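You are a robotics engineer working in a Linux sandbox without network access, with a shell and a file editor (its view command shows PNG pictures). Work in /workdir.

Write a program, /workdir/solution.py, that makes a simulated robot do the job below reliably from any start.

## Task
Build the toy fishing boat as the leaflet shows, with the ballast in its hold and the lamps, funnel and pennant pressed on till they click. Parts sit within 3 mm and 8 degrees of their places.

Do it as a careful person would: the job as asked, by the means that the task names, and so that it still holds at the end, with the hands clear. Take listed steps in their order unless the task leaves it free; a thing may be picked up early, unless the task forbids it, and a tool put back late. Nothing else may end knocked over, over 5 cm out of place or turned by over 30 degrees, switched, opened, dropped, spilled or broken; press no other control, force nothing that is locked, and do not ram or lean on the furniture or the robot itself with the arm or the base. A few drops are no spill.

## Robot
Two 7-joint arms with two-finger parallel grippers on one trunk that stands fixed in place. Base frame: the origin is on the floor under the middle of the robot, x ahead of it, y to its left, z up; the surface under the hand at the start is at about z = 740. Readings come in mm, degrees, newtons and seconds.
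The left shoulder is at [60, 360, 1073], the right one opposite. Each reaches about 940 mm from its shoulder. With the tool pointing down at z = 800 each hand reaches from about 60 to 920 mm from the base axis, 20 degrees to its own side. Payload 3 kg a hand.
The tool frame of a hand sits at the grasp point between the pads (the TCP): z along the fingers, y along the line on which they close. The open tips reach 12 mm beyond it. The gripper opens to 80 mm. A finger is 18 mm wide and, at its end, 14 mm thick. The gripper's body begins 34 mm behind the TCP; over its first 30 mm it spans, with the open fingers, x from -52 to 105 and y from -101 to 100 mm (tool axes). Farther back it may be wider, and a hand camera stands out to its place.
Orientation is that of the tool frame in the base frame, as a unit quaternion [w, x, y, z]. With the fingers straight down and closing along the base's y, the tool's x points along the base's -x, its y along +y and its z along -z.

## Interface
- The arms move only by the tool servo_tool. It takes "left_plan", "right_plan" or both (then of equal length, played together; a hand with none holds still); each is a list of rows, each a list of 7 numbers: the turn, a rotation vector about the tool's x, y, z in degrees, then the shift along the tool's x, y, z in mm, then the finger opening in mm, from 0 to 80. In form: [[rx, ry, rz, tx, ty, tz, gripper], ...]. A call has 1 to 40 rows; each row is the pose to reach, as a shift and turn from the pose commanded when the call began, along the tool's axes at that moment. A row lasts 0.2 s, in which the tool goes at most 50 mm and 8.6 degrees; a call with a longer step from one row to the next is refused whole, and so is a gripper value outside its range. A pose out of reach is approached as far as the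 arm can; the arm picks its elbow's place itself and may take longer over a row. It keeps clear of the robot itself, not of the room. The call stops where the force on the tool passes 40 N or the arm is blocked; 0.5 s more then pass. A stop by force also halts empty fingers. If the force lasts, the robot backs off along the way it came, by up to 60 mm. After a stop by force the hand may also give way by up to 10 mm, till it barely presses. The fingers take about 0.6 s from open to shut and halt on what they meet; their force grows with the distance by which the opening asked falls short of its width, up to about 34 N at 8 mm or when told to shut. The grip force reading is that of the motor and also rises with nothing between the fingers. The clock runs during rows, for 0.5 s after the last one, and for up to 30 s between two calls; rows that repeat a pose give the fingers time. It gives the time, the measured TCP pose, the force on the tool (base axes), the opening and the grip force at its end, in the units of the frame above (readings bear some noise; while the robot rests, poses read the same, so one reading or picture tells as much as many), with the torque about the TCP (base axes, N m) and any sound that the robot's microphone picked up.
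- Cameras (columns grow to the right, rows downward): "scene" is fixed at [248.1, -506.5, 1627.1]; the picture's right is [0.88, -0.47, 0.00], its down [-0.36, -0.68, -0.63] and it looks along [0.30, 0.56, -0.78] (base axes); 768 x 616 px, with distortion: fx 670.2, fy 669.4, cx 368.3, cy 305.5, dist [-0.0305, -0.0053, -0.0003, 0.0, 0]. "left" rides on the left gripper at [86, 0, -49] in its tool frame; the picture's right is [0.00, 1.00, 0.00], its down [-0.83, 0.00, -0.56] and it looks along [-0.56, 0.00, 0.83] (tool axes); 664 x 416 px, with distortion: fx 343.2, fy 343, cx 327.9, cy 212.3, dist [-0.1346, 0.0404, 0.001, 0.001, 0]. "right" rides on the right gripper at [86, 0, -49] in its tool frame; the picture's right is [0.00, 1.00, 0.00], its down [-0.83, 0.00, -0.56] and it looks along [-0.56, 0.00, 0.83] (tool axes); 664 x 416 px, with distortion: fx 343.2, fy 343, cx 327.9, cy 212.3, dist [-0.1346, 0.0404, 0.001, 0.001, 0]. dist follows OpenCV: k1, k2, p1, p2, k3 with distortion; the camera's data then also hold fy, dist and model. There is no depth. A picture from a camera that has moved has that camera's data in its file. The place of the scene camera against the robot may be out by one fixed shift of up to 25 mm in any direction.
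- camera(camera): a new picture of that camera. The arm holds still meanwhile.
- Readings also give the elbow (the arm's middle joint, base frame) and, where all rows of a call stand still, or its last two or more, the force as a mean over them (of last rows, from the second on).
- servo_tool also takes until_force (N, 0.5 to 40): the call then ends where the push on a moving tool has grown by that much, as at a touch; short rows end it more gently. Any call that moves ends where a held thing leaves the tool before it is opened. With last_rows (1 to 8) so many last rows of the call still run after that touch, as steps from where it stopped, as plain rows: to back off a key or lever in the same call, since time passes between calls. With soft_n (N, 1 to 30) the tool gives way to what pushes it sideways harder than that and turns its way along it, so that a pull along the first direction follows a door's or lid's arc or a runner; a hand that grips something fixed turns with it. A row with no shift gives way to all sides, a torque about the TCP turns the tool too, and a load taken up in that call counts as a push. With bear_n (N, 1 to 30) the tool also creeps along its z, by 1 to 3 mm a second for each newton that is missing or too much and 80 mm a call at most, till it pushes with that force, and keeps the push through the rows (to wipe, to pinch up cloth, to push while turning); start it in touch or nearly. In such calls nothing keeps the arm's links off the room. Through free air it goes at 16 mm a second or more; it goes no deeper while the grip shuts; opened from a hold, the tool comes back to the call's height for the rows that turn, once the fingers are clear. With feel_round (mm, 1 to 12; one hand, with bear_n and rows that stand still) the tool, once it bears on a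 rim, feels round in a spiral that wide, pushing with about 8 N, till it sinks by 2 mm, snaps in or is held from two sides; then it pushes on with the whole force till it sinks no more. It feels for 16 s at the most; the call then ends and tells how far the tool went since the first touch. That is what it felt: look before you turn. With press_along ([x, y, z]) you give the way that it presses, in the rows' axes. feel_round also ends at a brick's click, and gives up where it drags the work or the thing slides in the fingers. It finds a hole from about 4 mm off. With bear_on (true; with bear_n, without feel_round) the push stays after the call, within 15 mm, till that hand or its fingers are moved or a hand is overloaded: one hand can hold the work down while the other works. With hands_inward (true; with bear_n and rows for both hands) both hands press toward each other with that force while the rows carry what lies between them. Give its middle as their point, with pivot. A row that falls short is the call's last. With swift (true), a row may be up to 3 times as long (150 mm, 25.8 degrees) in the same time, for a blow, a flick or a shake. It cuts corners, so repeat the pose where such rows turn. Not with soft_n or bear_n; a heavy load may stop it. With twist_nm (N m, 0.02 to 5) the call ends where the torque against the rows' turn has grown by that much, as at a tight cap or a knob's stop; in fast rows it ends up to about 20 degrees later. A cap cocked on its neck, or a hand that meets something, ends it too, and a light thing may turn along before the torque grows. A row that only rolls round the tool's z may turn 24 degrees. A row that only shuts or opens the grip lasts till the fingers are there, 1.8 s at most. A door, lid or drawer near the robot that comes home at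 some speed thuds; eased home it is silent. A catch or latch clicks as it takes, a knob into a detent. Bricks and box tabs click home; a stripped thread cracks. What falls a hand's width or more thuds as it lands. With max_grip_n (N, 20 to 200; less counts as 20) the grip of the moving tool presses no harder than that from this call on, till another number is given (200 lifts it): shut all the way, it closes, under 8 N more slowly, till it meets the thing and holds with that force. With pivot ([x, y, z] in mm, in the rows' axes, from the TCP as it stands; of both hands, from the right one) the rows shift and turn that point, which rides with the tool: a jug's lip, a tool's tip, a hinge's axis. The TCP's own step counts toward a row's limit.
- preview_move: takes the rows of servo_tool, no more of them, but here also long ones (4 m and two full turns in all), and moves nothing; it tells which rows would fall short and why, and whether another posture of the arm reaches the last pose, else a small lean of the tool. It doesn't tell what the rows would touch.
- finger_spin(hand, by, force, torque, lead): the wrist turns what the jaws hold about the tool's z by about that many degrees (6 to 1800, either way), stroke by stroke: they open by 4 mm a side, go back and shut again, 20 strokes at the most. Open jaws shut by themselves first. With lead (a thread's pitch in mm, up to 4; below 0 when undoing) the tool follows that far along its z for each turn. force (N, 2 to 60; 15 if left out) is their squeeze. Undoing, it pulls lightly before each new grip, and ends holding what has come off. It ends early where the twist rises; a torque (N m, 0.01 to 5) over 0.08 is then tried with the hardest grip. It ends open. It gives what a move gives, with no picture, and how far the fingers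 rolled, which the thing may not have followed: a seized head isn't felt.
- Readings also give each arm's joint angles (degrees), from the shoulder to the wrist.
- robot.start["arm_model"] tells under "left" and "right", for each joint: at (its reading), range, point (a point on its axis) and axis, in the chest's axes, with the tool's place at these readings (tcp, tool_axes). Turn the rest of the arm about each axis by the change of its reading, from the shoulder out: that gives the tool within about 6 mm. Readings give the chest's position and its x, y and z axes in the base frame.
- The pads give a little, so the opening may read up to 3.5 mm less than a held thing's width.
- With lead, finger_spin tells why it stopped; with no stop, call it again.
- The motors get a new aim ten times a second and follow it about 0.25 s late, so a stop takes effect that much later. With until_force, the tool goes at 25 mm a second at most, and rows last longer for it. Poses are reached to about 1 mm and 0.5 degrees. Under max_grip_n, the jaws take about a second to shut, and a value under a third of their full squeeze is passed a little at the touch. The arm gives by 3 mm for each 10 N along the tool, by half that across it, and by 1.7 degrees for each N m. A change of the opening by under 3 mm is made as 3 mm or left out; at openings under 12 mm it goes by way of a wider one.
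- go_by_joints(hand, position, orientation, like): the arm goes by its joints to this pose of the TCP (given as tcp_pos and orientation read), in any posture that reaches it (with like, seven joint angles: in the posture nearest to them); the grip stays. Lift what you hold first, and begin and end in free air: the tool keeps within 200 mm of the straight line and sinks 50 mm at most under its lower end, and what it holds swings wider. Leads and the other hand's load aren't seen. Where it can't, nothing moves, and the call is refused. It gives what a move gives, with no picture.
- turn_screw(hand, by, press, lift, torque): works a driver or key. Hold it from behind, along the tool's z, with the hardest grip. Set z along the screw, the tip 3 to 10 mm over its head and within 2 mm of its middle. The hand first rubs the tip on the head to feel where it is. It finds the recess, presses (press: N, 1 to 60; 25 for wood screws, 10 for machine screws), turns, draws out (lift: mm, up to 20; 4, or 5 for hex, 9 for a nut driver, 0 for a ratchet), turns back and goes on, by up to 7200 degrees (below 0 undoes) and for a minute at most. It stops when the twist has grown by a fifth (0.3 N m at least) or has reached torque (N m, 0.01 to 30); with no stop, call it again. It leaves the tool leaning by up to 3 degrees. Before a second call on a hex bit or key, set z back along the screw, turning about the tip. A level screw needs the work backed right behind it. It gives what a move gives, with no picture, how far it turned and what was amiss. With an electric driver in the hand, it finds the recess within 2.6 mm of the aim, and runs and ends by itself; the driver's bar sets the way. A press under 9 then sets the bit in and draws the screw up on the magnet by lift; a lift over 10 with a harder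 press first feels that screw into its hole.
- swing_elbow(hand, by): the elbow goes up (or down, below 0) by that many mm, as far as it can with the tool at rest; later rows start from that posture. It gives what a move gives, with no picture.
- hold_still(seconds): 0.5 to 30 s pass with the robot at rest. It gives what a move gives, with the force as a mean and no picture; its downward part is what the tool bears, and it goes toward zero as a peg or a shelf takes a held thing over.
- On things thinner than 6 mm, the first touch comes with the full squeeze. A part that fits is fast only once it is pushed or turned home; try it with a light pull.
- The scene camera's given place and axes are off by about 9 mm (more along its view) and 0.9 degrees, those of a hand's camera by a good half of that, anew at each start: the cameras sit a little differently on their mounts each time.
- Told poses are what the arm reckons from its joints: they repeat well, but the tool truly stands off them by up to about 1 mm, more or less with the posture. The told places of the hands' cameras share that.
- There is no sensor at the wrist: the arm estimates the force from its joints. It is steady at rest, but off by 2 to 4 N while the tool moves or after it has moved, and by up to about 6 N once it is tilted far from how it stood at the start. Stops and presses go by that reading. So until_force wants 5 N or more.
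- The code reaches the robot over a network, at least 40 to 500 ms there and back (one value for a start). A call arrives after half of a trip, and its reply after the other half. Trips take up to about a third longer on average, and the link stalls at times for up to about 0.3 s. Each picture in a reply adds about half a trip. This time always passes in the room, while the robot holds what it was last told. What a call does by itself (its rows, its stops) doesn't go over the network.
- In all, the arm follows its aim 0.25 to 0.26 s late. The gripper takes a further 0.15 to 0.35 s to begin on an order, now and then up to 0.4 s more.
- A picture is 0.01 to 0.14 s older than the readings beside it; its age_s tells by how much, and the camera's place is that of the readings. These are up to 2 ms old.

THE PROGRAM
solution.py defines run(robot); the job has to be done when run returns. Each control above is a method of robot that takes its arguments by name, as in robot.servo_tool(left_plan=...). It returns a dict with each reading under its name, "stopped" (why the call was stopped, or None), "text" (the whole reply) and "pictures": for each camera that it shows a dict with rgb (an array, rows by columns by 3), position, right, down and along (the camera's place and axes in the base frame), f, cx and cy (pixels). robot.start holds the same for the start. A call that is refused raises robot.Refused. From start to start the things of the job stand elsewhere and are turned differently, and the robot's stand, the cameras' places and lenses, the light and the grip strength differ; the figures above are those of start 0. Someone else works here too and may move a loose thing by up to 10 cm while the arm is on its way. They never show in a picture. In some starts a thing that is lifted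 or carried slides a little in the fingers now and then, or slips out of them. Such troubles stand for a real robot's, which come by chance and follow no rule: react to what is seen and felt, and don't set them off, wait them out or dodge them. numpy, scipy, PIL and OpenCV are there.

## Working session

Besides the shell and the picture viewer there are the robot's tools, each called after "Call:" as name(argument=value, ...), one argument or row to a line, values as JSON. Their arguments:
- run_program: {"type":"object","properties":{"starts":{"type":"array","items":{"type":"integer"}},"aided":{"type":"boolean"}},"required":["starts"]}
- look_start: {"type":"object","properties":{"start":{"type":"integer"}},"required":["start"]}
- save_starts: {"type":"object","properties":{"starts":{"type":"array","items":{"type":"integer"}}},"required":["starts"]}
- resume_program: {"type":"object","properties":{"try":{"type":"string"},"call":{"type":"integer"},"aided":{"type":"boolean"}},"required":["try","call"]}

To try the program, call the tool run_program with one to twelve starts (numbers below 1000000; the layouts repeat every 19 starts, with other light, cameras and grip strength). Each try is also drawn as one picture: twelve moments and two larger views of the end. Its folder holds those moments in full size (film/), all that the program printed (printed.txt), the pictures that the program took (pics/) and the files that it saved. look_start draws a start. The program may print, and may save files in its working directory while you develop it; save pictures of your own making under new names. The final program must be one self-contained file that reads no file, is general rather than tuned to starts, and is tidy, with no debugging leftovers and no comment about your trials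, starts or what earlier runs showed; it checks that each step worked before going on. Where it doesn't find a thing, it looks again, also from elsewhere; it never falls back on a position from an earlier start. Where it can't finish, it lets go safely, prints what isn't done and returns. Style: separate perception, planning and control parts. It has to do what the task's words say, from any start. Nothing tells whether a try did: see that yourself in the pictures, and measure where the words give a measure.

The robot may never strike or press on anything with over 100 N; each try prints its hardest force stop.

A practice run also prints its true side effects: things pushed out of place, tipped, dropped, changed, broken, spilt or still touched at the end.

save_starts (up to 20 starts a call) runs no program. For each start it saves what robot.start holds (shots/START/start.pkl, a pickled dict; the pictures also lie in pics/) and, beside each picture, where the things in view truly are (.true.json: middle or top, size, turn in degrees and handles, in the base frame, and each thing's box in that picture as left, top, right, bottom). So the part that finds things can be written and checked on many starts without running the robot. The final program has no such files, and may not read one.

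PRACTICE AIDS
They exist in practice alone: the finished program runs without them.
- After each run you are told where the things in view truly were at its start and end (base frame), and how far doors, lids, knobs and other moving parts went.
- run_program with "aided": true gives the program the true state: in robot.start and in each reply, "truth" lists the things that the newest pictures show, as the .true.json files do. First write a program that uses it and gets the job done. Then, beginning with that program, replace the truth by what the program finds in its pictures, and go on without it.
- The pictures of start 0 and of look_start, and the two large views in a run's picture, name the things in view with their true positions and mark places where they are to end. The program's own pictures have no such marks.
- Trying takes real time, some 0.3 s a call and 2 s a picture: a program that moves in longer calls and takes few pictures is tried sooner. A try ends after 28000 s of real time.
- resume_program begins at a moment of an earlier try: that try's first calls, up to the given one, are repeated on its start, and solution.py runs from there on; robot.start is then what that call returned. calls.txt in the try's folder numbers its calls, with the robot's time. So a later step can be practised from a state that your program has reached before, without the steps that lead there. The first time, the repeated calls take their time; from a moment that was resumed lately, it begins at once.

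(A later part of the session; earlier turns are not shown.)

```bash
cd /workdir && cat src/5_control.py src/6_job.py
```

```text
# ======================================================================================
# Control
# ======================================================================================

TOUCH = 7.0     # the force at which a guarded move ends


class Setback(Exception):
    """A step has not worked; its part is to be looked for and tried again."""


# A reckoning that pictures leave without data counts as a setback, too.
SETBACKS = (Setback, ValueError, IndexError)


def line(start, goal, step):
    """Tool poses along the straight way to a goal."""
    shift, swing = goal[:3, 3] - start[:3, 3], turn_of(goal @ inv(start))
    rows = int(np.ceil(max(norm(shift) / step, norm(swing) / min(7, step), 1)))
    return [pose(start[:3, 3] + share * shift, turn(share * swing) @ start[:3, :3])
            for share in np.arange(1, rows + 1) / rows]


class Arm:
    """One arm, with its gripper and its camera."""
    ROWS = 24

    def __init__(self, robot, side):
        self.robot, self.side, self.camera = robot, side, Camera()
        self.bias = np.zeros(3)     # the tool's place as pictures tell it, less its reading
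        self.lag = np.zeros(3)      # the place that it is commanded to, less that where it is
        self.opening = 80.0
        self.held = None            # the move whose part is in the fingers
        self.clicked = False
        self.note(robot.start)

    @property
    def commanded(self):
        return pose(self.lag) @ self.tool

    def note(self, reply, aimed=None):
        w, x, y, z = reply[f'{self.side}_orientation']
        self.reading = np.array(reply[f'{self.side}_tcp_pos'], float)
        self.tool = pose(self.reading + self.bias, Rotation.from_quat([x, y, z, w]).as_matrix())
        self.joints = np.array(reply[f'{self.side}_joint angles'], float)
        self.width, self.stopped = reply[f'{self.side}_width'], reply.get('stopped')
        short = np.zeros(3) if aimed is None or self.stopped else (aimed - self.tool)[:3, 3]
        self.lag = 0.7 * short * (norm(short) < 2)
        self.clicked |= any(word in row for row in reply.get('text', '').splitlines() if row.startswith('heard')
                            for word in ('snap', 'click'))

    def look(self):
        view = View(self.robot.camera(camera=self.side)['pictures'][self.side], self.camera, self.width)
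        self.tool, self.bias = view.tool, view.tool[:3, 3] - self.reading
        return view

    def play(self, path, **options):
        """Takes the tool through the poses; tells whether it got to the last without a stop."""
        poses = [self.commanded] + path + path[-1:]
        for first in range(0, len(poses) - 1, self.ROWS):
            goals = np.array(poses[first + 1:first + 1 + self.ROWS])
            steps = inv(poses[first]) @ goals
            rows = np.c_[turn_of(steps), steps[:, :3, 3], np.full(len(steps), self.opening)]
            try:
                self.note(self.robot.servo_tool(**{f'{self.side}_plan': rows.tolist()}, **options), goals[-1])
            except self.robot.Refused as refusal:
                raise Setback(f'a move was refused: {refusal}') from None
            if self.held and (self.width < self.held.grip.width - 4.5 or 'left the tool' in (self.stopped or '')):
                raise Setback('it has slipped out of the fingers')
            if not self.stopped and norm(self.tool[:3, 3] - goals[-1, :3, 3]) > 12:
                self.stopped = 'it fell short'
            if self.stopped:
                return False
        return True

    def follow(self, path):
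        """Goes along a path that is meant to be free."""
        if not self.play(path):
            raise Setback(f'the {self.side} arm was stopped: {self.stopped}')

    def move(self, goal, step=25.0):
        self.follow(line(self.tool, goal, step))

    def feel(self, path, force=TOUCH):
        """Goes along a path till the tool meets something; tells whether it did."""
        return not self.play(path, until_force=force)

    def feel_round(self, down):
        """Bears on a rim in this direction, and circles on it till the held part sinks."""
        self.play([self.commanded], bear_n=9, feel_round=3.5, press_along=(down @ self.tool[:3, :3]).tolist())

    def set_opening(self, opening):
        self.opening = float(np.clip(opening, 0, 80))
        self.play([self.commanded])

    def raise_elbow(self):
        try:
            self.note(self.robot.swing_elbow(hand=self.side, by=150))
        except self.robot.Refused as refusal:
            raise Setback(f'the elbow would not rise: {refusal}') from None

    def go_by_joints(self, goal, joints):
        """Goes to a pose high over the table, in the posture nearest to these joint angles."""
        x, y, z, w = Rotation.from_matrix(goal[:3, :3]).as_quat()
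        with suppress(self.robot.Refused):
            self.note(self.robot.go_by_joints(hand=self.side, position=goal[:3, 3].tolist(),
                                              orientation=[w, x, y, z], like=joints.tolist()))


# ======================================================================================
# The job
# ======================================================================================

class Builder:
    """Looks the table over, then fits one part after another."""
    TRIES = 9

    def __init__(self, robot):
        chest = pose(robot.start['chest position'], np.array(robot.start['chest axes']).T)
        self.arms = {side: Arm(robot, side) for side in SIDES}
        self.parts, self.scene, self.last_seen, self.rounds = kit(), Scene(), {}, count()
        self.planner = Planner({side: Kinematics(robot.start['arm_model'][side], chest) for side in SIDES}, self.scene)

    def build(self):
        """Does the job; gives the parts that are not on the boat."""
        self.survey()
        for part in self.parts:
            if not self.install(part):
                break
        for arm in self.arms.values():
            with suppress(Setback):
                self.park(arm)
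        return [part for part in self.parts if part not in self.scene.fitted]

    # Getting about

    def travel(self, arm, goal, load=None):
        """Takes the hand through the air. Where its posture would get awkward, the arm stops to raise its elbow."""
        for stops_left in (2, 1, 0):
            if elbow_swing(arm.joints) > (0.25 if stops_left == 2 else 0.1):
                arm.raise_elbow()
            route = self.planner.route(arm.side, arm.tool, arm.joints, goal, max(arm.opening, arm.width), load)
            if route is None:
                raise Setback('there is no free way')
            if route.easy or not stops_left or len(route.path) < 6:
                return arm.follow(route.path)
            arm.follow(route.path[:len(route.path) // 2])

    def park(self, arm, load=None):
        """Takes the hand to its parking place, in a natural posture; if need be straight up and then by the joints."""
        parking = self.planner.parking(arm.side)
        try:
            if norm(arm.tool[:3, 3] - parking[:3, 3]) > 20:
                self.travel(arm, parking, load)
            if not self.planner.twisted(arm.joints):
                return
        except Setback:
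            arm.play(line(arm.tool, raised(arm.tool, max(parking[2, 3] - arm.tool[2, 3], 0)), 20))
        if arm.tool[2, 3] < parking[2, 3] - 150:
            raise Setback(f'the {arm.side} arm is stuck')
        arm.go_by_joints(parking, self.planner.kinematics[arm.side].solve(parking[None])[0][0])

    def ready(self, side):
        """The arm of this side, in a natural posture and with the other out of its way."""
        for arm in self.arms.values():
            if arm.side != side or self.planner.twisted(arm.joints):
                self.park(arm)
        return self.arms[side]

    # Looking

    def look_from(self, side, tools):
        """Views from those of the tool poses that can be reached."""
        arm, views = self.ready(side), []
        arm.opening = 80.0
        for tool in tools:
            with suppress(Setback):
                self.travel(arm, tool)
                views.append(arm.look())
        return views

    def overview(self):
        number = next(self.rounds)
        return [view for side in SIDES for view in self.look_from(side, self.planner.overlooks(side, number))]

    def survey(self):
        views = []
        for _ in range(3):
            views += self.overview()
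            if self.scene.find_hull(views):
                break
        else:
            raise Setback('the hull is not to be seen')
        for side in reversed(SIDES):
            views += self.look_from(side, self.planner.hull_views(side))
        self.scene.calibrate(views)
        self.scene.take_stock(self.parts, views)

    def locate(self, part):
        """Looks for a loose part around the place where it last was, and then all over the table."""
        near = self.scene.loose.pop(part, self.last_seen.get(part))
        if near is not None:
            near = near[:3, 3]
            side = 'left' if near[1] > self.scene.hull[1, 3] / 2 else 'right'
            views = self.look_from(side, self.planner.views_around(side, near))
            seat = self.scene.seat(part)
            if not part.snaps and self.scene.confirm(part, seat, views_of(seat[:3, 3], views, [])):
                return
            if views and self.scene.find_fallen(part, views, around(near, 170)):
                return
        if not self.scene.find_fallen(part, self.overview(), Scene.AREA):
            raise Setback('it is not to be seen')

    # Handling

    def install(self, part):
        """Gets a part onto the boat, by as many moves as that takes; tells whether it is there."""
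        setbacks, doubtful = 0, part not in self.scene.loose
        for _ in range(2 * self.TRIES):
            try:
                if doubtful:
                    self.locate(part)
                doubtful = False
                if part not in self.scene.fitted:
                    self.advance(part)
            except SETBACKS as setback:
                print(f'{part.name}: {setback}')
                setbacks, doubtful = setbacks + 1, True
            if part in self.scene.fitted or setbacks == self.TRIES:
                break
        return part in self.scene.fitted

    def advance(self, part):
        """Makes the part's next move; the hand is empty afterwards, whatever happens."""
        move = self.planner.next_move(part)
        if move is None:
            raise Setback('there is no way to take it')
        arm = self.ready(move.side)
        try:
            move = self.take(arm, move)
            if move:
                (self.fit if move.final else self.put_down)(arm, move)
        except SETBACKS:
            self.planner.failures.append((part, move.side, move.put if arm.held else move.pick))
            if arm.held:
                self.scene.tumbled.add(part)
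                self.get_rid(arm, arm.held)
            raise

    def get_rid(self, arm, move):
        """Empties the hand after a setback: a part that is still in it goes back on the table."""
        def holding():
            return arm.width > move.grip.width - 4.5

        for attempt in range(3):
            if holding() and arm.held:
                with suppress(*SETBACKS):
                    arm.move(raised(arm.tool, 15), 4)
                    if attempt:
                        self.park(arm, move.load)
                    self.put_down(arm, self.planner.way_out(move, arm.tool) or replace(move, goal=move.start))
        if arm.held:
            arm.held, self.last_seen[move.part] = None, arm.tool @ move.hold
            if holding():
                arm.feel(line(arm.tool, raised(arm.tool, TABLE_Z - arm.tool[2, 3]), 5))
            arm.set_opening(move.span + GAPS[2])
            arm.play(line(arm.tool, raised(arm.tool, 40), 8))

    def sight(self, arm, move):
        """Looks at the part on the way down to it; gives the move as it now has to be, or None if it needs a new plan."""
        part, scene, views = move.part, self.scene, []
        planned = scene.loose[part]
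        for height in LOOK_HEIGHTS:
            if views:
                arm.move(backed(move.pick, height))
            else:
                try:
                    self.travel(arm, backed(move.pick, height))
                except Setback:
                    self.park(arm)
                    self.travel(arm, backed(move.pick, height))
            before = scene.loose[part]
            views.append(arm.look())
            scene.refresh(views[-1], part)
            if not scene.recognise(part, views):
                raise Setback('it is not where it was')
            move = replace(move, start=move.start @ inv(before) @ scene.loose[part])
            if differs(part, planned, scene.loose[part]):
                return None
        return move

    def take(self, arm, move):
        """Picks the part up; gives the move with the hold that it has, or None if it needs a new plan."""
        part = move.part
        arm.opening = self.planner.opening(move, move.pick, move.span)
        move = self.sight(arm, move)
        if move is None:
            return None
        far, near = backed(move.pick, LOOK_HEIGHTS[1] - 8), backed(move.pick, 6)
        arm.feel(line(arm.tool, far, 4) + line(far, near, 4) + line(near, move.pick, 1.5))
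        if norm(arm.tool[:3, 3] - move.pick[:3, 3]) > 3:
            self.retreat(arm)
            raise Setback('the fingers met something on the way down')
        arm.set_opening(0)
        if arm.stopped:
            arm.opening = arm.width
            arm.move(raised(arm.tool, 2))
            arm.set_opening(0)
        if not move.grip.width - 3.5 < arm.width < move.span + 2:
            arm.set_opening(move.span + GAPS[1])
            self.retreat(arm)
            raise Setback('the fingers did not shut on it')
        hold = centred(inv(arm.tool) @ move.start, move.grip)
        arm.held = move = replace(move, hold=hold, gripped=hold)
        del self.scene.loose[part]
        arm.move(move.carry[0], 6)
        return move

    def retreat(self, arm, distance=55):
        arm.play(line(arm.tool, backed(arm.tool, 15), 5) + line(backed(arm.tool, 15), backed(arm.tool, distance), 20))

    def let_go(self, arm, move):
        arm.held, self.last_seen[move.part] = None, arm.tool @ move.hold
        arm.set_opening(self.planner.opening(move, arm.tool, arm.width + 0.6))
        self.retreat(arm)

    def check_hold(self, arm, move):
        """Looks at the held part; gives the move with its hold as seen, and the view."""
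        view = arm.look()
        held = find_in_hand(move.part, move.grip, move.gripped, view)
        if held.edges > 0.4:
            arm.held = move = replace(move, hold=held.pose)
        view.fingers += moved_solids(view.tool @ move.hold, move.part.shape.solids)
        return move, view

    def put_down(self, arm, move):
        part = move.part
        self.travel(arm, move.carry[1], move.load)
        near = raised(move.put, 6)
        arm.feel(line(arm.tool, near, 4) + line(near, raised(move.put, -3), 1), 5)
        placed = arm.tool @ move.hold
        self.let_go(arm, move)
        self.scene.loose[part] = part.settled(placed)

    def align(self, arm, move, views):
        """Looks at the held part and at its seat; gives the move as it has to be."""
        move, view = self.check_hold(arm, move)
        views[1:] = [view]
        spin = inv(self.scene.seat(move.part)) @ move.goal
        if not self.scene.track_boat(views) and not move.part.on_mast:
            raise Setback('the boat is not where it was')
        if move.part.on_mast and not self.scene.track_mast(views[-1:]):
            raise Setback('the mast is not where it was')
        return replace(move, goal=self.scene.seat(move.part) @ spin)

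    def insert(self, arm, move, offset):
        """Lowers the held part, and feels for the opening where it stands on a rim.

        Tells whether it got down, or so far onto its guide that it slides the rest of the way.
        """
        part, low = move.part, 3.5 + move.part.snaps
        above = move.over(part.lead + 3, offset)
        arm.feel(line(arm.tool, above, 1.5) + line(above, move.over(-5, offset), 1.5))
        for _ in range(0 if part.on_mast or part.name == 'mast' else 3):
            height = self.height_over_seat(arm, move)
            if height > low:
                arm.feel_round(-move.goal[:3, 2])
            if self.height_over_seat(arm, move) > height - 1.5:
                break
        return self.height_over_seat(arm, move) < (low if part.snaps else max(low, part.lead / 2 - 2))

    def fit(self, arm, move):
        """Brings the held part to its seat, presses it home and lets go."""
        part, views = move.part, []
        self.travel(arm, move.carry[1], move.load)
        move = self.align(arm, move, views)
        arm.move(move.over(part.lead + 5), 12)
        arm.clicked = False
        for offset in PECKS if part.on_mast or part.name == 'mast' else (PECKS[0], PECKS[6], PECKS[7]):
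            move = self.align(arm, move, views)
            if self.insert(arm, move, offset):
                break
            arm.move(raised(arm.tool, part.lead + 5 - self.height_over_seat(arm, move)), 4)
        else:
            raise Setback('it does not go onto its seat')
        for force in (18, 25, 32) if part.snaps else ():
            if not arm.clicked:
                arm.feel(line(arm.tool, pose(-23 * move.goal[:3, 2]) @ arm.tool, 1.1), force)
        if part.snaps and not arm.clicked:
            raise Setback('it does not click')
        self.let_go(arm, move)
        if part.snaps:
            self.scene.note_fitted(part, move.goal)
        elif not self.scene.confirm(part, move.goal, [arm.look()]):
            raise Setback('it is not seen on its seat')
        if part.on_mast and part.turns:
            self.trim(arm, move)

    def trim(self, arm, move):
        """Sets the mast right by the pennant on it, till it is upright and the flag points to the bow."""
        scene, part, overturn = self.scene, move.part, 0.0
        for attempt, allowed in enumerate((3, 3, 3, 3.5, 4, 4.5, 5, 5.5)):
            views = [arm.look()]
            scene.track_boat(views), scene.track_mast(views)
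            proper = scene.hull @ pose(scene.mast.seat) @ pose(part.seat)
            off = twist_of(inv(proper) @ scene.seat(part))
            if norm(off[:2]) < 1.8 and abs(off[5]) < allowed:
                return
            overturn -= 0.6 * off[5] * (attempt > 0)
            move = replace(move, start=scene.seat(part), goal=proper @ pose(axes=rot('z', overturn)))
            arm.move(backed(move.pick, 45), 10)
            if not arm.feel(line(arm.tool, move.pick, 3)):
                arm.set_opening(0)
                arm.feel(line(arm.tool, move.put, 1))
            self.let_go(arm, move)

    @staticmethod
    def height_over_seat(arm, move):
        return (inv(move.goal) @ arm.tool @ move.hold)[2, 3]


def run(robot):
    try:
        missing = [part.name for part in Builder(robot).build()]
    except SETBACKS as setback:
        missing = [f'the whole boat ({setback})']
    print('Not done: ' + ', '.join(missing) if missing else 'The boat is built.')
```

```bash
cd /workdir && W=220 ./lg.sh 032_start3 44 58; echo; W=220 ./lg.sh 031_start14 20 34 | head -40; cat lg.sh; cat t24.py
```

```text
 44 140.4 servo r 5 [527.0, -331.1, 784.3] F [0.5, 2.6, -2.7] w 5.6 q [ 1 24 3 134 -10 34 -194] el -352
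 44 140.4 route right to [ 609.6 -118.4 843. ] y90 t-12 rows 29 top 843 room 11 
 45 146.3 servo r 24 [561.3, -244.7, 843.5] F [1.1, -0.7, -2.4] w 5.6 q [ 12 17 0 135 26 28 -102] el -324
 46 148.3 servo r 6 [610.3, -118.4, 843.6] F [2.3, 0.2, -2.4] w 5.6 q [ 22 27 0 119 22 31 -86] el -277
 47 148.3 find_in_hand ballast e0.81 GERR [-0.45 -0.54 -0.2 ] tilt 0/0 yaw -90.0/-90 change [-0.09 -0.01 0.02] [-0.04 0. -0.17] ERR [-0.44 -0.44 -0.2 ] tilt 0/0 yaw -90.0/-90
 47 148.3 track_boat True [609.45 -50.28 796.92] -90.04 
 48 150.4 servo r 3 [610.4, -118.1, 826.0] F [0.0, 0.0, -1.3] w 5.6 q [ 22 29 1 119 22 29 -87] el -274
 49 150.4 find_in_hand ballast e0.80 GERR [-0.63 -0.53 -0.18] tilt 0/0 yaw -90.0/-90 change [ 0.15 -0. -0. ] [-0.03 -0. -0.15] ERR [-0.63 -0.67 -0.21] tilt 0/0 yaw -90.0/-90
 49 150.4 track_boat True [609.43 -50.32 796.88] -90.04 
 50 153.3 servo r 24 7.0 [610.6, -117.0, 821.0] F [0.7, -0.2, -0.1] w 5.6 q [ 22 30 1 118 23 29 -87] el -272 stopped in row 7 (right hand): FORCE
 51 172.5 servo r 2 feel [609.0, -118.7, 792.7] F [7.6, -5.4, 6.1] w 5.6 q [ 20 33 3 118 22 24 -87] el -273 the right tool went since the first touch: [-1.8, -1.4, -0.3]
 51 172.5 insert ballast True [-1.19 -0.96 -0.39]
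 52 178.9 servo r 2 [609.8, -118.6, 793.8] F [4.0, 0.3, 0.8] w 13.8 q [ 20 33 4 118 22 25 -87] el -274
 53 181.1 servo r 7 [605.1, -127.6, 839.4] F [0.3, 0.1, -9.3] w 13.4 q [ 20 27 2 121 19 30 -85] el -283
 54 181.1 track_boat False [609.43 -50.32 796.88] -90.04 
 54 181.1 confirm ballast False e0.04 off [ 1.66 5.04 0.01 0. 0. -0.68] ERR [ 5.38 10.68 -45.12] tilt 7/0 yaw -90.0/-90
 54 181.1 PRINT ballast: it is not seen on its seat
 54 181.1 route right to [ 612.5 -118.3 985.2] y-0 t25 rows 22 top 985 room 18 
 55 187.4 servo r 23 [613.2, -120.4, 986.4] F [-0.2, 1.6, -9.0] w 14.6 q [ 28 29 -10 88 13 88 15] el -266
 56 187.4 route right to [574.1 -24.6 964.1] y-70 t0 rows 15 top 985 room 18 
 57 192.9 servo r 16 [575.2, -24.6, 963.9] F [0.3, 1.8, -9.1] w 14.6 q [ 48 18 -16 112 7 50 98] el -244
 58 192.9 route right to [ 574.1 -211.9 964.1] y70 t0 rows 22 top 964 room 18 

 20 39.8 route right to [614.2 -7.3 954.9] y90 t0 rows 22 top 955 room 18 
 21 45.3 servo r 23 [614.6, -9.0, 954.7] F [-1.0, 1.2, -0.1] w 79.9 q [ 4 29 32 100 -18 56 -46] el -299
 23 46.6 swing r 0 [614.6, -8.7, 955.1] F [-1.0, 1.4, 0.0] w 79.9 q [ 12 27 23 101 -13 55 -50] el -284 right hand out of reach, approached as far as the arm can: row 1
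 23 46.6 route right to [583.1 52.9 961.1] y170 t30 rows 17 top 961 room 18 
 24 50.9 servo r 18 [582.6, 52.2, 960.6] F [0.5, -0.8, -0.9] w 79.9 q [ 20 23 24 111 -54 40 -90] el -264
 25 50.9 route right to [ 420. -430. 1180.] y-0 t0 rows 37 top 1180 room 18 
 26 56.7 servo r 24 [493.7, -214.7, 1179.9] F [0.3, 0.9, -0.3] w 79.9 q [ 3 -27 15 132 1 62 -59] el -342
 27 60.1 servo r 14 [420.7, -431.8, 1180.3] F [0.0, 0.8, -0.6] w 79.9 q [-20 -35 6 136 4 79 -15] el -313
 27 60.1 route left to [556.7 -10.1 943. ] y45 t-10 rows 24 top 1180 room 18 
 28 65.6 servo l 24 [561.2, -9.1, 942.6] F [0.0, -0.3, -2.0] w 79.9 q [ 17 22 23 110 -25 50 100] el 273
 29 66.4 servo l 1 [561.2, -8.6, 942.1] F [0.3, -0.3, -2.1] w 79.9 q [ 17 22 23 110 -25 50 100] el 273
 30 66.4 route left to [614.2 102.1 954.9] y-90 t0 rows 22 top 955 room 18 
 31 72.0 servo l 23 [615.8, 102.3, 955.4] F [-0.1, -0.5, -1.1] w 79.9 q [-16 25 44 111 -22 52 -51] el 355
 33 73.3 swing l 0 [615.8, 102.3, 955.5] F [0.4, -0.8, -0.5] w 79.9 q [ -8 22 35 111 -16 51 -54] el 337 left hand out of reach, approached as far as the arm can: row 1
 33 73.3 route left to [583.1 41.9 961.1] y-170 t30 rows 17 top 961 room 18 
 34 77.6 servo l 18 [583.3, 42.0, 961.4] F [1.0, -0.6, -0.4] w 79.9 q [ -1 16 35 124 -59 33 -91] el 315
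#!/bin/bash
# lg.sh RUN [from] [to] [pattern to drop]
f=$(ls -d /workdir/runs/$1*/log.txt | head -1)
awk -v a=${2:-0} -v b=${3:-99999} '$1>=a && $1<=b' $f | grep -v -E "${4:-look [lr]|settle}" | sed -e 's/the force on the tool changed.*/FORCE/' -e 's/ ([0-9.]*s)$//' -e 's/  */ /g' | cut -c1-${W:-170}
# replay next_move at a picture of a run
from dev_common import *
B=load(); R=Run(B,sys.argv[1]); c=max(k for k in R.P if k<=int(sys.argv[2])); sc=R.scene(c); st=int(sys.argv[1].split('start')[1])%19
s0=pickle.load(open(f'shots/{st}/start.pkl','rb')); chest=B.pose(s0['chest position'],np.array(s0['chest axes']).T)
pl=B.Planner({s:B.Kinematics(s0['arm_model'][s],chest) for s in B.SIDES},sc); p=R.K[sys.argv[3]]
def yt(T): return f"{T[:3,3].round()} y{B.heading(-T[:3,0]):.0f} t{np.degrees(np.arcsin(T[2,0])):.0f}"
f=pl.route
def route(side,a,q,b,*x,**k):
    t=time.time(); r=f(side,a,q,b,*x,**k); print(' ',yt(b),r and (len(r.path),round(r.room),r.within_limits,r.elbow_up,pl.kinematics[side].follow(r.path,q)[:,5].min().round()),f'{time.time()-t:.1f}s'); return r
pl.route=route; m=pl.next_move(p); print(m.side,m.cost,yt(m.pick),yt(m.put))
```

```bash
cd /workdir && cat src/2_kit.py
```

```text
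# ======================================================================================
# The kit, as the leaflet shows it
# ======================================================================================

TABLE_Z = 740.0
DECK_HEIGHT, STAND_TOP, BLOCK_FLOOR = 57.0, 10.0, 8.0     # over the table

# The ranges of hue, saturation and brightness that each colour shows, measured against the table's grey.
PALETTE = {
    'table': ((-180, 180), (-1, 0.05), (-0.9, 0.3)),
    'white': ((-180, 180), (-1, 0.2), (0.28, 9)),
    'black': ((-180, 180), (-1, 0.25), (-9, -0.5)),
    'steel': ((90, 155), (0.03, 0.14), (-1.5, 0.4)),
    'paper': ((-100, -20), (0.04, 0.24), (-0.9, 0.5)),
    'red': ((-24, 10), (0.3, 9), (-9, 9)),
    'orange': ((-52, -15), (0.3, 9), (-9, 9)),
    'yellow': ((-88, -66), (0.3, 9), (-9, 9)),
    'brass': ((-92, -56), (0.25, 9), (-9, 9)),
    'wood': ((-72, -42), (0.25, 1.0), (-0.7, 9)),
    'brown': ((-72, -36), (0.3, 9), (-9, -0.1)),
    'green': ((-162, -120), (0.25, 9), (-9, 9)),
    'teal': ((-190, -158), (0.15, 9), (-9, 9)),
    'blue': ((95, 150), (0.2, 9), (-9, 9)),
}
COLOURS = tuple(PALETTE)

# The hull's frame lies in the deck: x to the bow, y to port.
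DECK_RIM = ((176.5, 0), (158.4, 14.6), (135.2, 27.8), (105.2, 39.8), (70.2, 48.8), (30.2, 53.9), (-19.8, 54.9),
            (-75.5, 53.6), (-129.4, 49.0), (-163.8, 42.6), (-174.9, 36.2))
HOLD_X, MAST_X, POST_X, PIN_X, FORK_X, BOLLARD_X, PEG_Y = 67.0, 124.0, 6.0, -42.0, -100.0, -150.0, 42.0
HOLD_DEPTH, MAST_DEPTH, MAST_SHOULDER, MAST_LENGTH, PENNANT_BORE = 28.0, 28.0, 95.0, 122.0, 10.5


def hull_shape():
    rim = np.array(DECK_RIM + tuple((x, -y) for x, y in DECK_RIM[:0:-1]))
    rings = [np.c_[rim, np.full(len(rim), z)] for z in (-45, -22, -2, 0)]
    hull = Shape(3.0).add(rings, ('black', 'blue', 'wood'), edges=False)
    body = hull.solids.pop()
    around_hold = ((1, 0, 0, HOLD_X - 26), (-1, 0, 0, -HOLD_X - 26), (0, 1, 0, -20), (0, -1, 0, -20))
    hull.solids += [np.r_[body, [plane]] for plane in around_hold]
    hull.outline(rings[-1], UP, wooden=True).hole(rectangle(52, 40, 0, (HOLD_X, 0)))
    hull.spacing = 1.5
    hull.hole(circle(6.5, 0, (MAST_X, 0)))
    hull.add(box(10, 10, 0, 56.5, (POST_X, 0)) + [rectangle(7, 7, 58.5, (POST_X, 0))], 'wood')
    for x, y, radius, bottom, top in ((POST_X, 0, 2.5, 58.5, 68), (PIN_X, 0, 3, 0, 42), (POST_X, PEG_Y, 2.5, 0, 8.5),
                                      (POST_X, -PEG_Y, 2.5, 0, 8.5), (BOLLARD_X, 0, 7.5, 0, 14.5)):
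        hull.add(lathe(((radius, bottom), (radius, top - 1), (radius - 1, top)), (x, y), 16), 'wood')
    for y, dx in product((-26, 26), (-6.5, 6.5)):
        hull.add(box(5, 5, 0, 25.3, (FORK_X + dx, y)), 'white', edges=False)
    return hull


def stand_shape():
    """The stand, in the frame of the hull that rests in it."""
    stand = Shape(5.0).add(box(380, 150, -DECK_HEIGHT, STAND_TOP - DECK_HEIGHT), 'brown')
    for (x, y), side in product(((-147, 54), (116, 46)), (-1, 1)):
        stand.add(lathe(((6.5, STAND_TOP - DECK_HEIGHT), (6.5, -8)), (x, side * y), 8), 'wood')
    return stand


def leaflet_shape():
    """The folded card, from the middle of its front foot, x away from the reader."""
    gable = np.array([(0, 0), (193, 0), (98, 265), (95, 265)], float)
    return Shape(9.0).add([np.c_[gable[:, 0], np.full(4, y), gable[:, 1]] for y in (210, -210)], 'paper')


def page_shape():
    """What the leaflet is told by: its lower front, with bare table before it and at its sides."""
    page, leaning = Shape(6.0), pose(axes=rot('y', -70.3))
    page.add(box(120, 420, -1, 0, (60, 0)), 'paper', leaning).add(box(30, 420, -1, 0, (-15, 0)), 'table', edges=False)
    for side in (-1, 1):
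        page.add(box(120, 40, -1, 0, (60, 230 * side)), 'table', leaning, edges=False)
    page.solids, page.edges = [], page.edges[(page.edges[:, 2] < 110) & (page.edges[:, 12] > 0)]
    return page


def block_shape():
    return Shape().add(box(60, 60, 0, 28), 'wood').hole(circle(7, 28))


def ballast_shape():
    return Shape(rounding=1.2).add(box(50, 38, 0, 7.8), 'steel').add(box(24, 5.8, 7.8, 20), 'steel')


def hatch_shape():
    hatch = Shape(rounding=0.5).add(box(50, 38, 0, 7), 'green').add(box(58, 48, 7, 11), 'green')
    return hatch.add(lathe(((6, 11), (6, 22), (5, 23))), 'wood')


def lamp_shape(colour):
    profile = ((6.3, 0), (7, 1), (7, 3.7), (7, 15.2), (5.5, 18.3), (2.7, 19.8))
    return Shape(1.0).add(lathe(profile), ('brass',) * 2 + (colour,) * 3).hole(circle(3, 0), -UP)


def lifebuoy_shape():
    buoy = Shape(1.5)
    a = np.radians(np.arange(17) * 22.5 - 90)
    buoy.add(lathe(np.c_[13 + 5 * np.cos(a), 5 + 5 * np.sin(a)]), 'orange', convex=False, buried=(16,))
    buoy.skin[heading(buoy.skin.T) % 90 > 54, 6] = COLOURS.index('white')
    for yaw in range(0, 360, 30):
        piece = Shape().add(lathe(((4.5, -3), (4.5, 3)), corners=8), 'orange',
                            pose(axes=rot('z', yaw)) @ pose((13, 0, 5), rot('x', 90)), edges=False)
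        buoy.solids += piece.solids
    return buoy


def drum_shape():
    axle = pose((0, 0, 15), rot('x', 90))
    drum = Shape(1.5).add(lathe(((12.5, -18), (12.5, 18))), 'teal', axle)
    for a, b in ((-22, -18), (18, 22)):
        drum.add(lathe(((16.2, a), (16.2, b)), corners=8, phase=0.5), 'wood', axle)
    for a, b in ((-32, -22), (22, 32)):
        drum.add(lathe(((3, a), (3, b)), corners=16), 'brass', axle)
    return drum


def house_shape():
    house = Shape(rounding=1.3).add(box(90, 52, 0, 24), 'white')
    for z, normal in ((24, UP), (0, -UP)):
        house.hole(rectangle(11.3, 11.3, z, (23, 0)), normal).hole(circle(3.75, z, (-25, 0)), normal)
    for x, side in product((-28.5, -9.5, 9.5, 28.5), (-1, 1)):
        wall = pose((x, 26 * side, 13.5), rot('x', -90 * side))
        house.hole(apply(wall, circle(5, 0)), wall[:3, 2])
    return house


def slab_shape(side, height, colour):
    slab = Shape(rounding=1.4).add(box(side, side, 0, height), colour)
    return slab.hole(rectangle(11.4, 11.4, height)).hole(rectangle(11.4, 11.4, 0), -UP)


def wheelhouse_shape():
    wheelhouse = slab_shape(42, 26, 'yellow')
    for yaw, along in product(range(0, 360, 90), (-12.5, 0, 12.5)):
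        wall = pose(axes=rot('z', yaw)) @ pose((21, along, 17.2), rot('y', 90))
        wheelhouse.hole(apply(wall, rectangle(9.5, 9.5, 0)), wall[:3, 2])
    return wheelhouse


def funnel_shape():
    profile = ((12, 0), (12, 20.3), (12, 28.4), (12, 37), (11, 38))
    return Shape(1.5, 0.8).add(lathe(profile), ('black', 'white', 'black', 'black')).hole(circle(3.5, 0), -UP)


def mast_shape():
    mast = Shape(1.5).add(lathe(((5, 0), (6, 1), (6, MAST_SHOULDER))), 'brown')
    return mast.add(lathe(((3, MAST_SHOULDER), (3, MAST_LENGTH - 1), (2.2, MAST_LENGTH))), 'brown')


def tub_shape():
    tub = Shape(1.2).add(lathe(((8, 0), (8, 5))), 'white', buried=(1,)).add(lathe(((12, 5), (11.8, 14))), 'white')
    return tub.hole(circle(3.45, 14)).hole(circle(3.45, 0), -UP)


def pennant_shape():
    pennant = Shape(1.0).add(lathe(((6.8, 0), (7.5, 1), (7.5, 12), (3.6, 15))), 'brass')
    pennant.add(lathe(((3.5, 15), (3.5, 34), (2.7, 35)), corners=16), 'brass').hole(circle(3.3, 0), -UP)
    flag, staff = ((3.5, 16.3), (34, 25), (34, 25.4), (3.5, 32.7)), len(pennant.edges)
    pennant.add([[(x, y, z) for x, z in flag] for y in (0.6, -0.6)], 'red').edges[staff:, 12] = 0
    return pennant


@dataclass(eq=False)
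class Grip:
    """Where the pads may take a part, in its frame."""
    point: tuple
    width: float
    across: tuple = None        # the line on which the fingers close, or
    around: tuple = (0, 0, 1)   # the axis of a round place, which they may close on from any side
    floor: float = 0.0          # how low the fingertips may go on the upright part


@dataclass(eq=False)
class Part:
    name: str
    shape: Shape
    colours: tuple              # the colours to look for it by, the most telling first
    seat: tuple                 # its place on the hull, or on the mast
    lead: float                 # how far above the seat it begins to engage
    turns: int                  # how many turns about its z look alike; 0 if it is round
    grips: tuple
    sides: tuple = ()           # its directions that may point up when it is laid down
    tumbles: tuple = ()         # and those that may do so only after a fall
    topple: float = 20.0        # how far it may lean when let go, and still fall onto its foot
    rolls: int = 1              # how many turns about its y look alike
    snaps: bool = False
    on_mast: bool = False

    @cached_property
    def rests(self):
        return [np.eye(4)] + [self.lying(np.array(up, float)) for up in self.sides + self.tumbles]

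    def lying(self, up):
        """Its pose on a surface at z = 0, with this direction up."""
        axis = np.cross(up, UP) if abs(unit(up)[2]) < 0.999 else np.array([1.0, 0, 0])
        axes = turn(unit(axis) * angle_between(up, UP))
        return pose(-(self.shape.corners @ axes[2]).min() * UP, axes)

    def righted(self, placed):
        """The most upright of the poses that look like this one."""
        middle = self.shape.middle
        return max((placed @ pose(middle, rot('y', 360 * k / self.rolls)) @ pose(-middle) for k in range(self.rolls)),
                   key=itemgetter((2, 2)))

    def settled(self, placed):
        """How it comes to rest on the table when it is let go in this pose."""
        up = placed[2, :3]
        ups = [rot('z', yaw) @ rest[2, :3] for rest in self.rests
               for yaw in (np.arange(0, 360, 360 / self.turns) if self.turns else [heading(up) - heading(rest[2])])]
        nearest = placed[:3, :3] @ max(ups, key=lambda other: other @ up)
        axes = turn(unit(np.cross(nearest, UP)) * angle_between(nearest, UP)) @ placed[:3, :3]
        return on_table(self, axes, apply(placed, self.shape.middle)[:2])


def on_table(part, axes, spot):
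    """The part's pose with these axes when it touches the table, its middle over the spot."""
    return pose(np.r_[spot - (axes @ part.shape.middle)[:2], TABLE_Z - (part.shape.corners @ axes[2]).min()], axes)


def kit():
    """The loose parts, in the leaflet's order."""
    x, y, z, under = (1, 0, 0), (0, 1, 0), (0, 0, 1), (0, 0, -1)
    lamp_grips = (Grip((0, 0, 13.5), 14, floor=2), Grip((0, 0, 10), 20, z))

    def lamp(name, colour, seat):
        return Part(name, lamp_shape(colour), (colour,), seat, 9, 0, lamp_grips, (x,), snaps=True)

    return [
        Part('ballast', ballast_shape(), ('steel',), (HOLD_X, 0, -HOLD_DEPTH), HOLD_DEPTH, 2,
             (Grip((0, 0, 17), 5.8, y, floor=8.5), Grip((0, 0, 4), 38, y), Grip((0, 0, 4), 50, x)),
             tumbles=((0, -12.2, -16.1),), topple=66),
        lamp('starboard lamp', 'green', (POST_X, -PEG_Y, 0)),
        lamp('port lamp', 'red', (POST_X, PEG_Y, 0)),
        Part('hatch cover', hatch_shape(), ('green',), (HOLD_X, 0, -7), 7, 2,
             (Grip((0, 0, 19), 12, floor=11), Grip((0, 0, 9), 48, y), Grip((0, 0, 9), 58, x)),
             tumbles=((0, -12, -19), (-12, 0, -24)), topple=72),
        Part('net drum', drum_shape(), ('teal',), (FORK_X, 0, 2), 23.5, 2,
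             (Grip((0, 0, 15), 25, around=y), Grip((0, 0, 15), 64, y), Grip((0, 0, 25), 44, y, floor=18.5)),
             rolls=8),
        Part('lifebuoy', lifebuoy_shape(), ('orange',), (BOLLARD_X, 0, 0), 14.5, 4, (Grip((0, 0, 5), 36),)),
        Part('deck house', house_shape(), ('white',), (POST_X - 23, 0, 0), 68, 1,
             tuple(Grip((along, 0, 21), 52, y) for along in (-6, -12, -18, 6, -30, 18, 30)),
             tumbles=(under, x, (-1, 0, 0)), topple=40),
        Part('funnel', funnel_shape(), ('white', 'black'), (PIN_X, 0, 24), 18, 0,
             (Grip((0, 0, 24), 24), Grip((0, 0, 19), 38, z)), (x,), (under,), snaps=True),
        Part('wheelhouse', wheelhouse_shape(), ('yellow',), (POST_X, 0, 24), 44, 4,
             (Grip((0, 0, 18), 42, x), Grip((0, 0, 18), 42, y)), tumbles=(x, under), topple=30),
        Part('roof', slab_shape(50, 9, 'red'), ('red',), (POST_X, 0, 50), 18, 4,
             (Grip((0, 0, 5), 50, x), Grip((0, 0, 5), 50, y))),
        lamp('roof lamp', 'white', (POST_X, 0, 60)),
        Part('mast', mast_shape(), ('brown',), (MAST_X, 0, -MAST_DEPTH), MAST_DEPTH, 0, (Grip((0, 0, 93), 12),),
             tumbles=(x,)),
        Part('lookout tub', tub_shape(), ('white',), (0, 0, MAST_SHOULDER), MAST_LENGTH - MAST_SHOULDER, 0,
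             (Grip((0, 0, 10), 24),), tumbles=(x, under), on_mast=True),
        Part('pennant', pennant_shape(), ('brass', 'red'), (0, 0, MAST_LENGTH - PENNANT_BORE), PENNANT_BORE, 1,
             (Grip((0, 0, 6), 15), Grip((0, 0, 12), 15)),
             ((-0.14, 0.978, -0.156), (-0.14, -0.978, -0.156)), snaps=True, on_mast=True),
    ]
```

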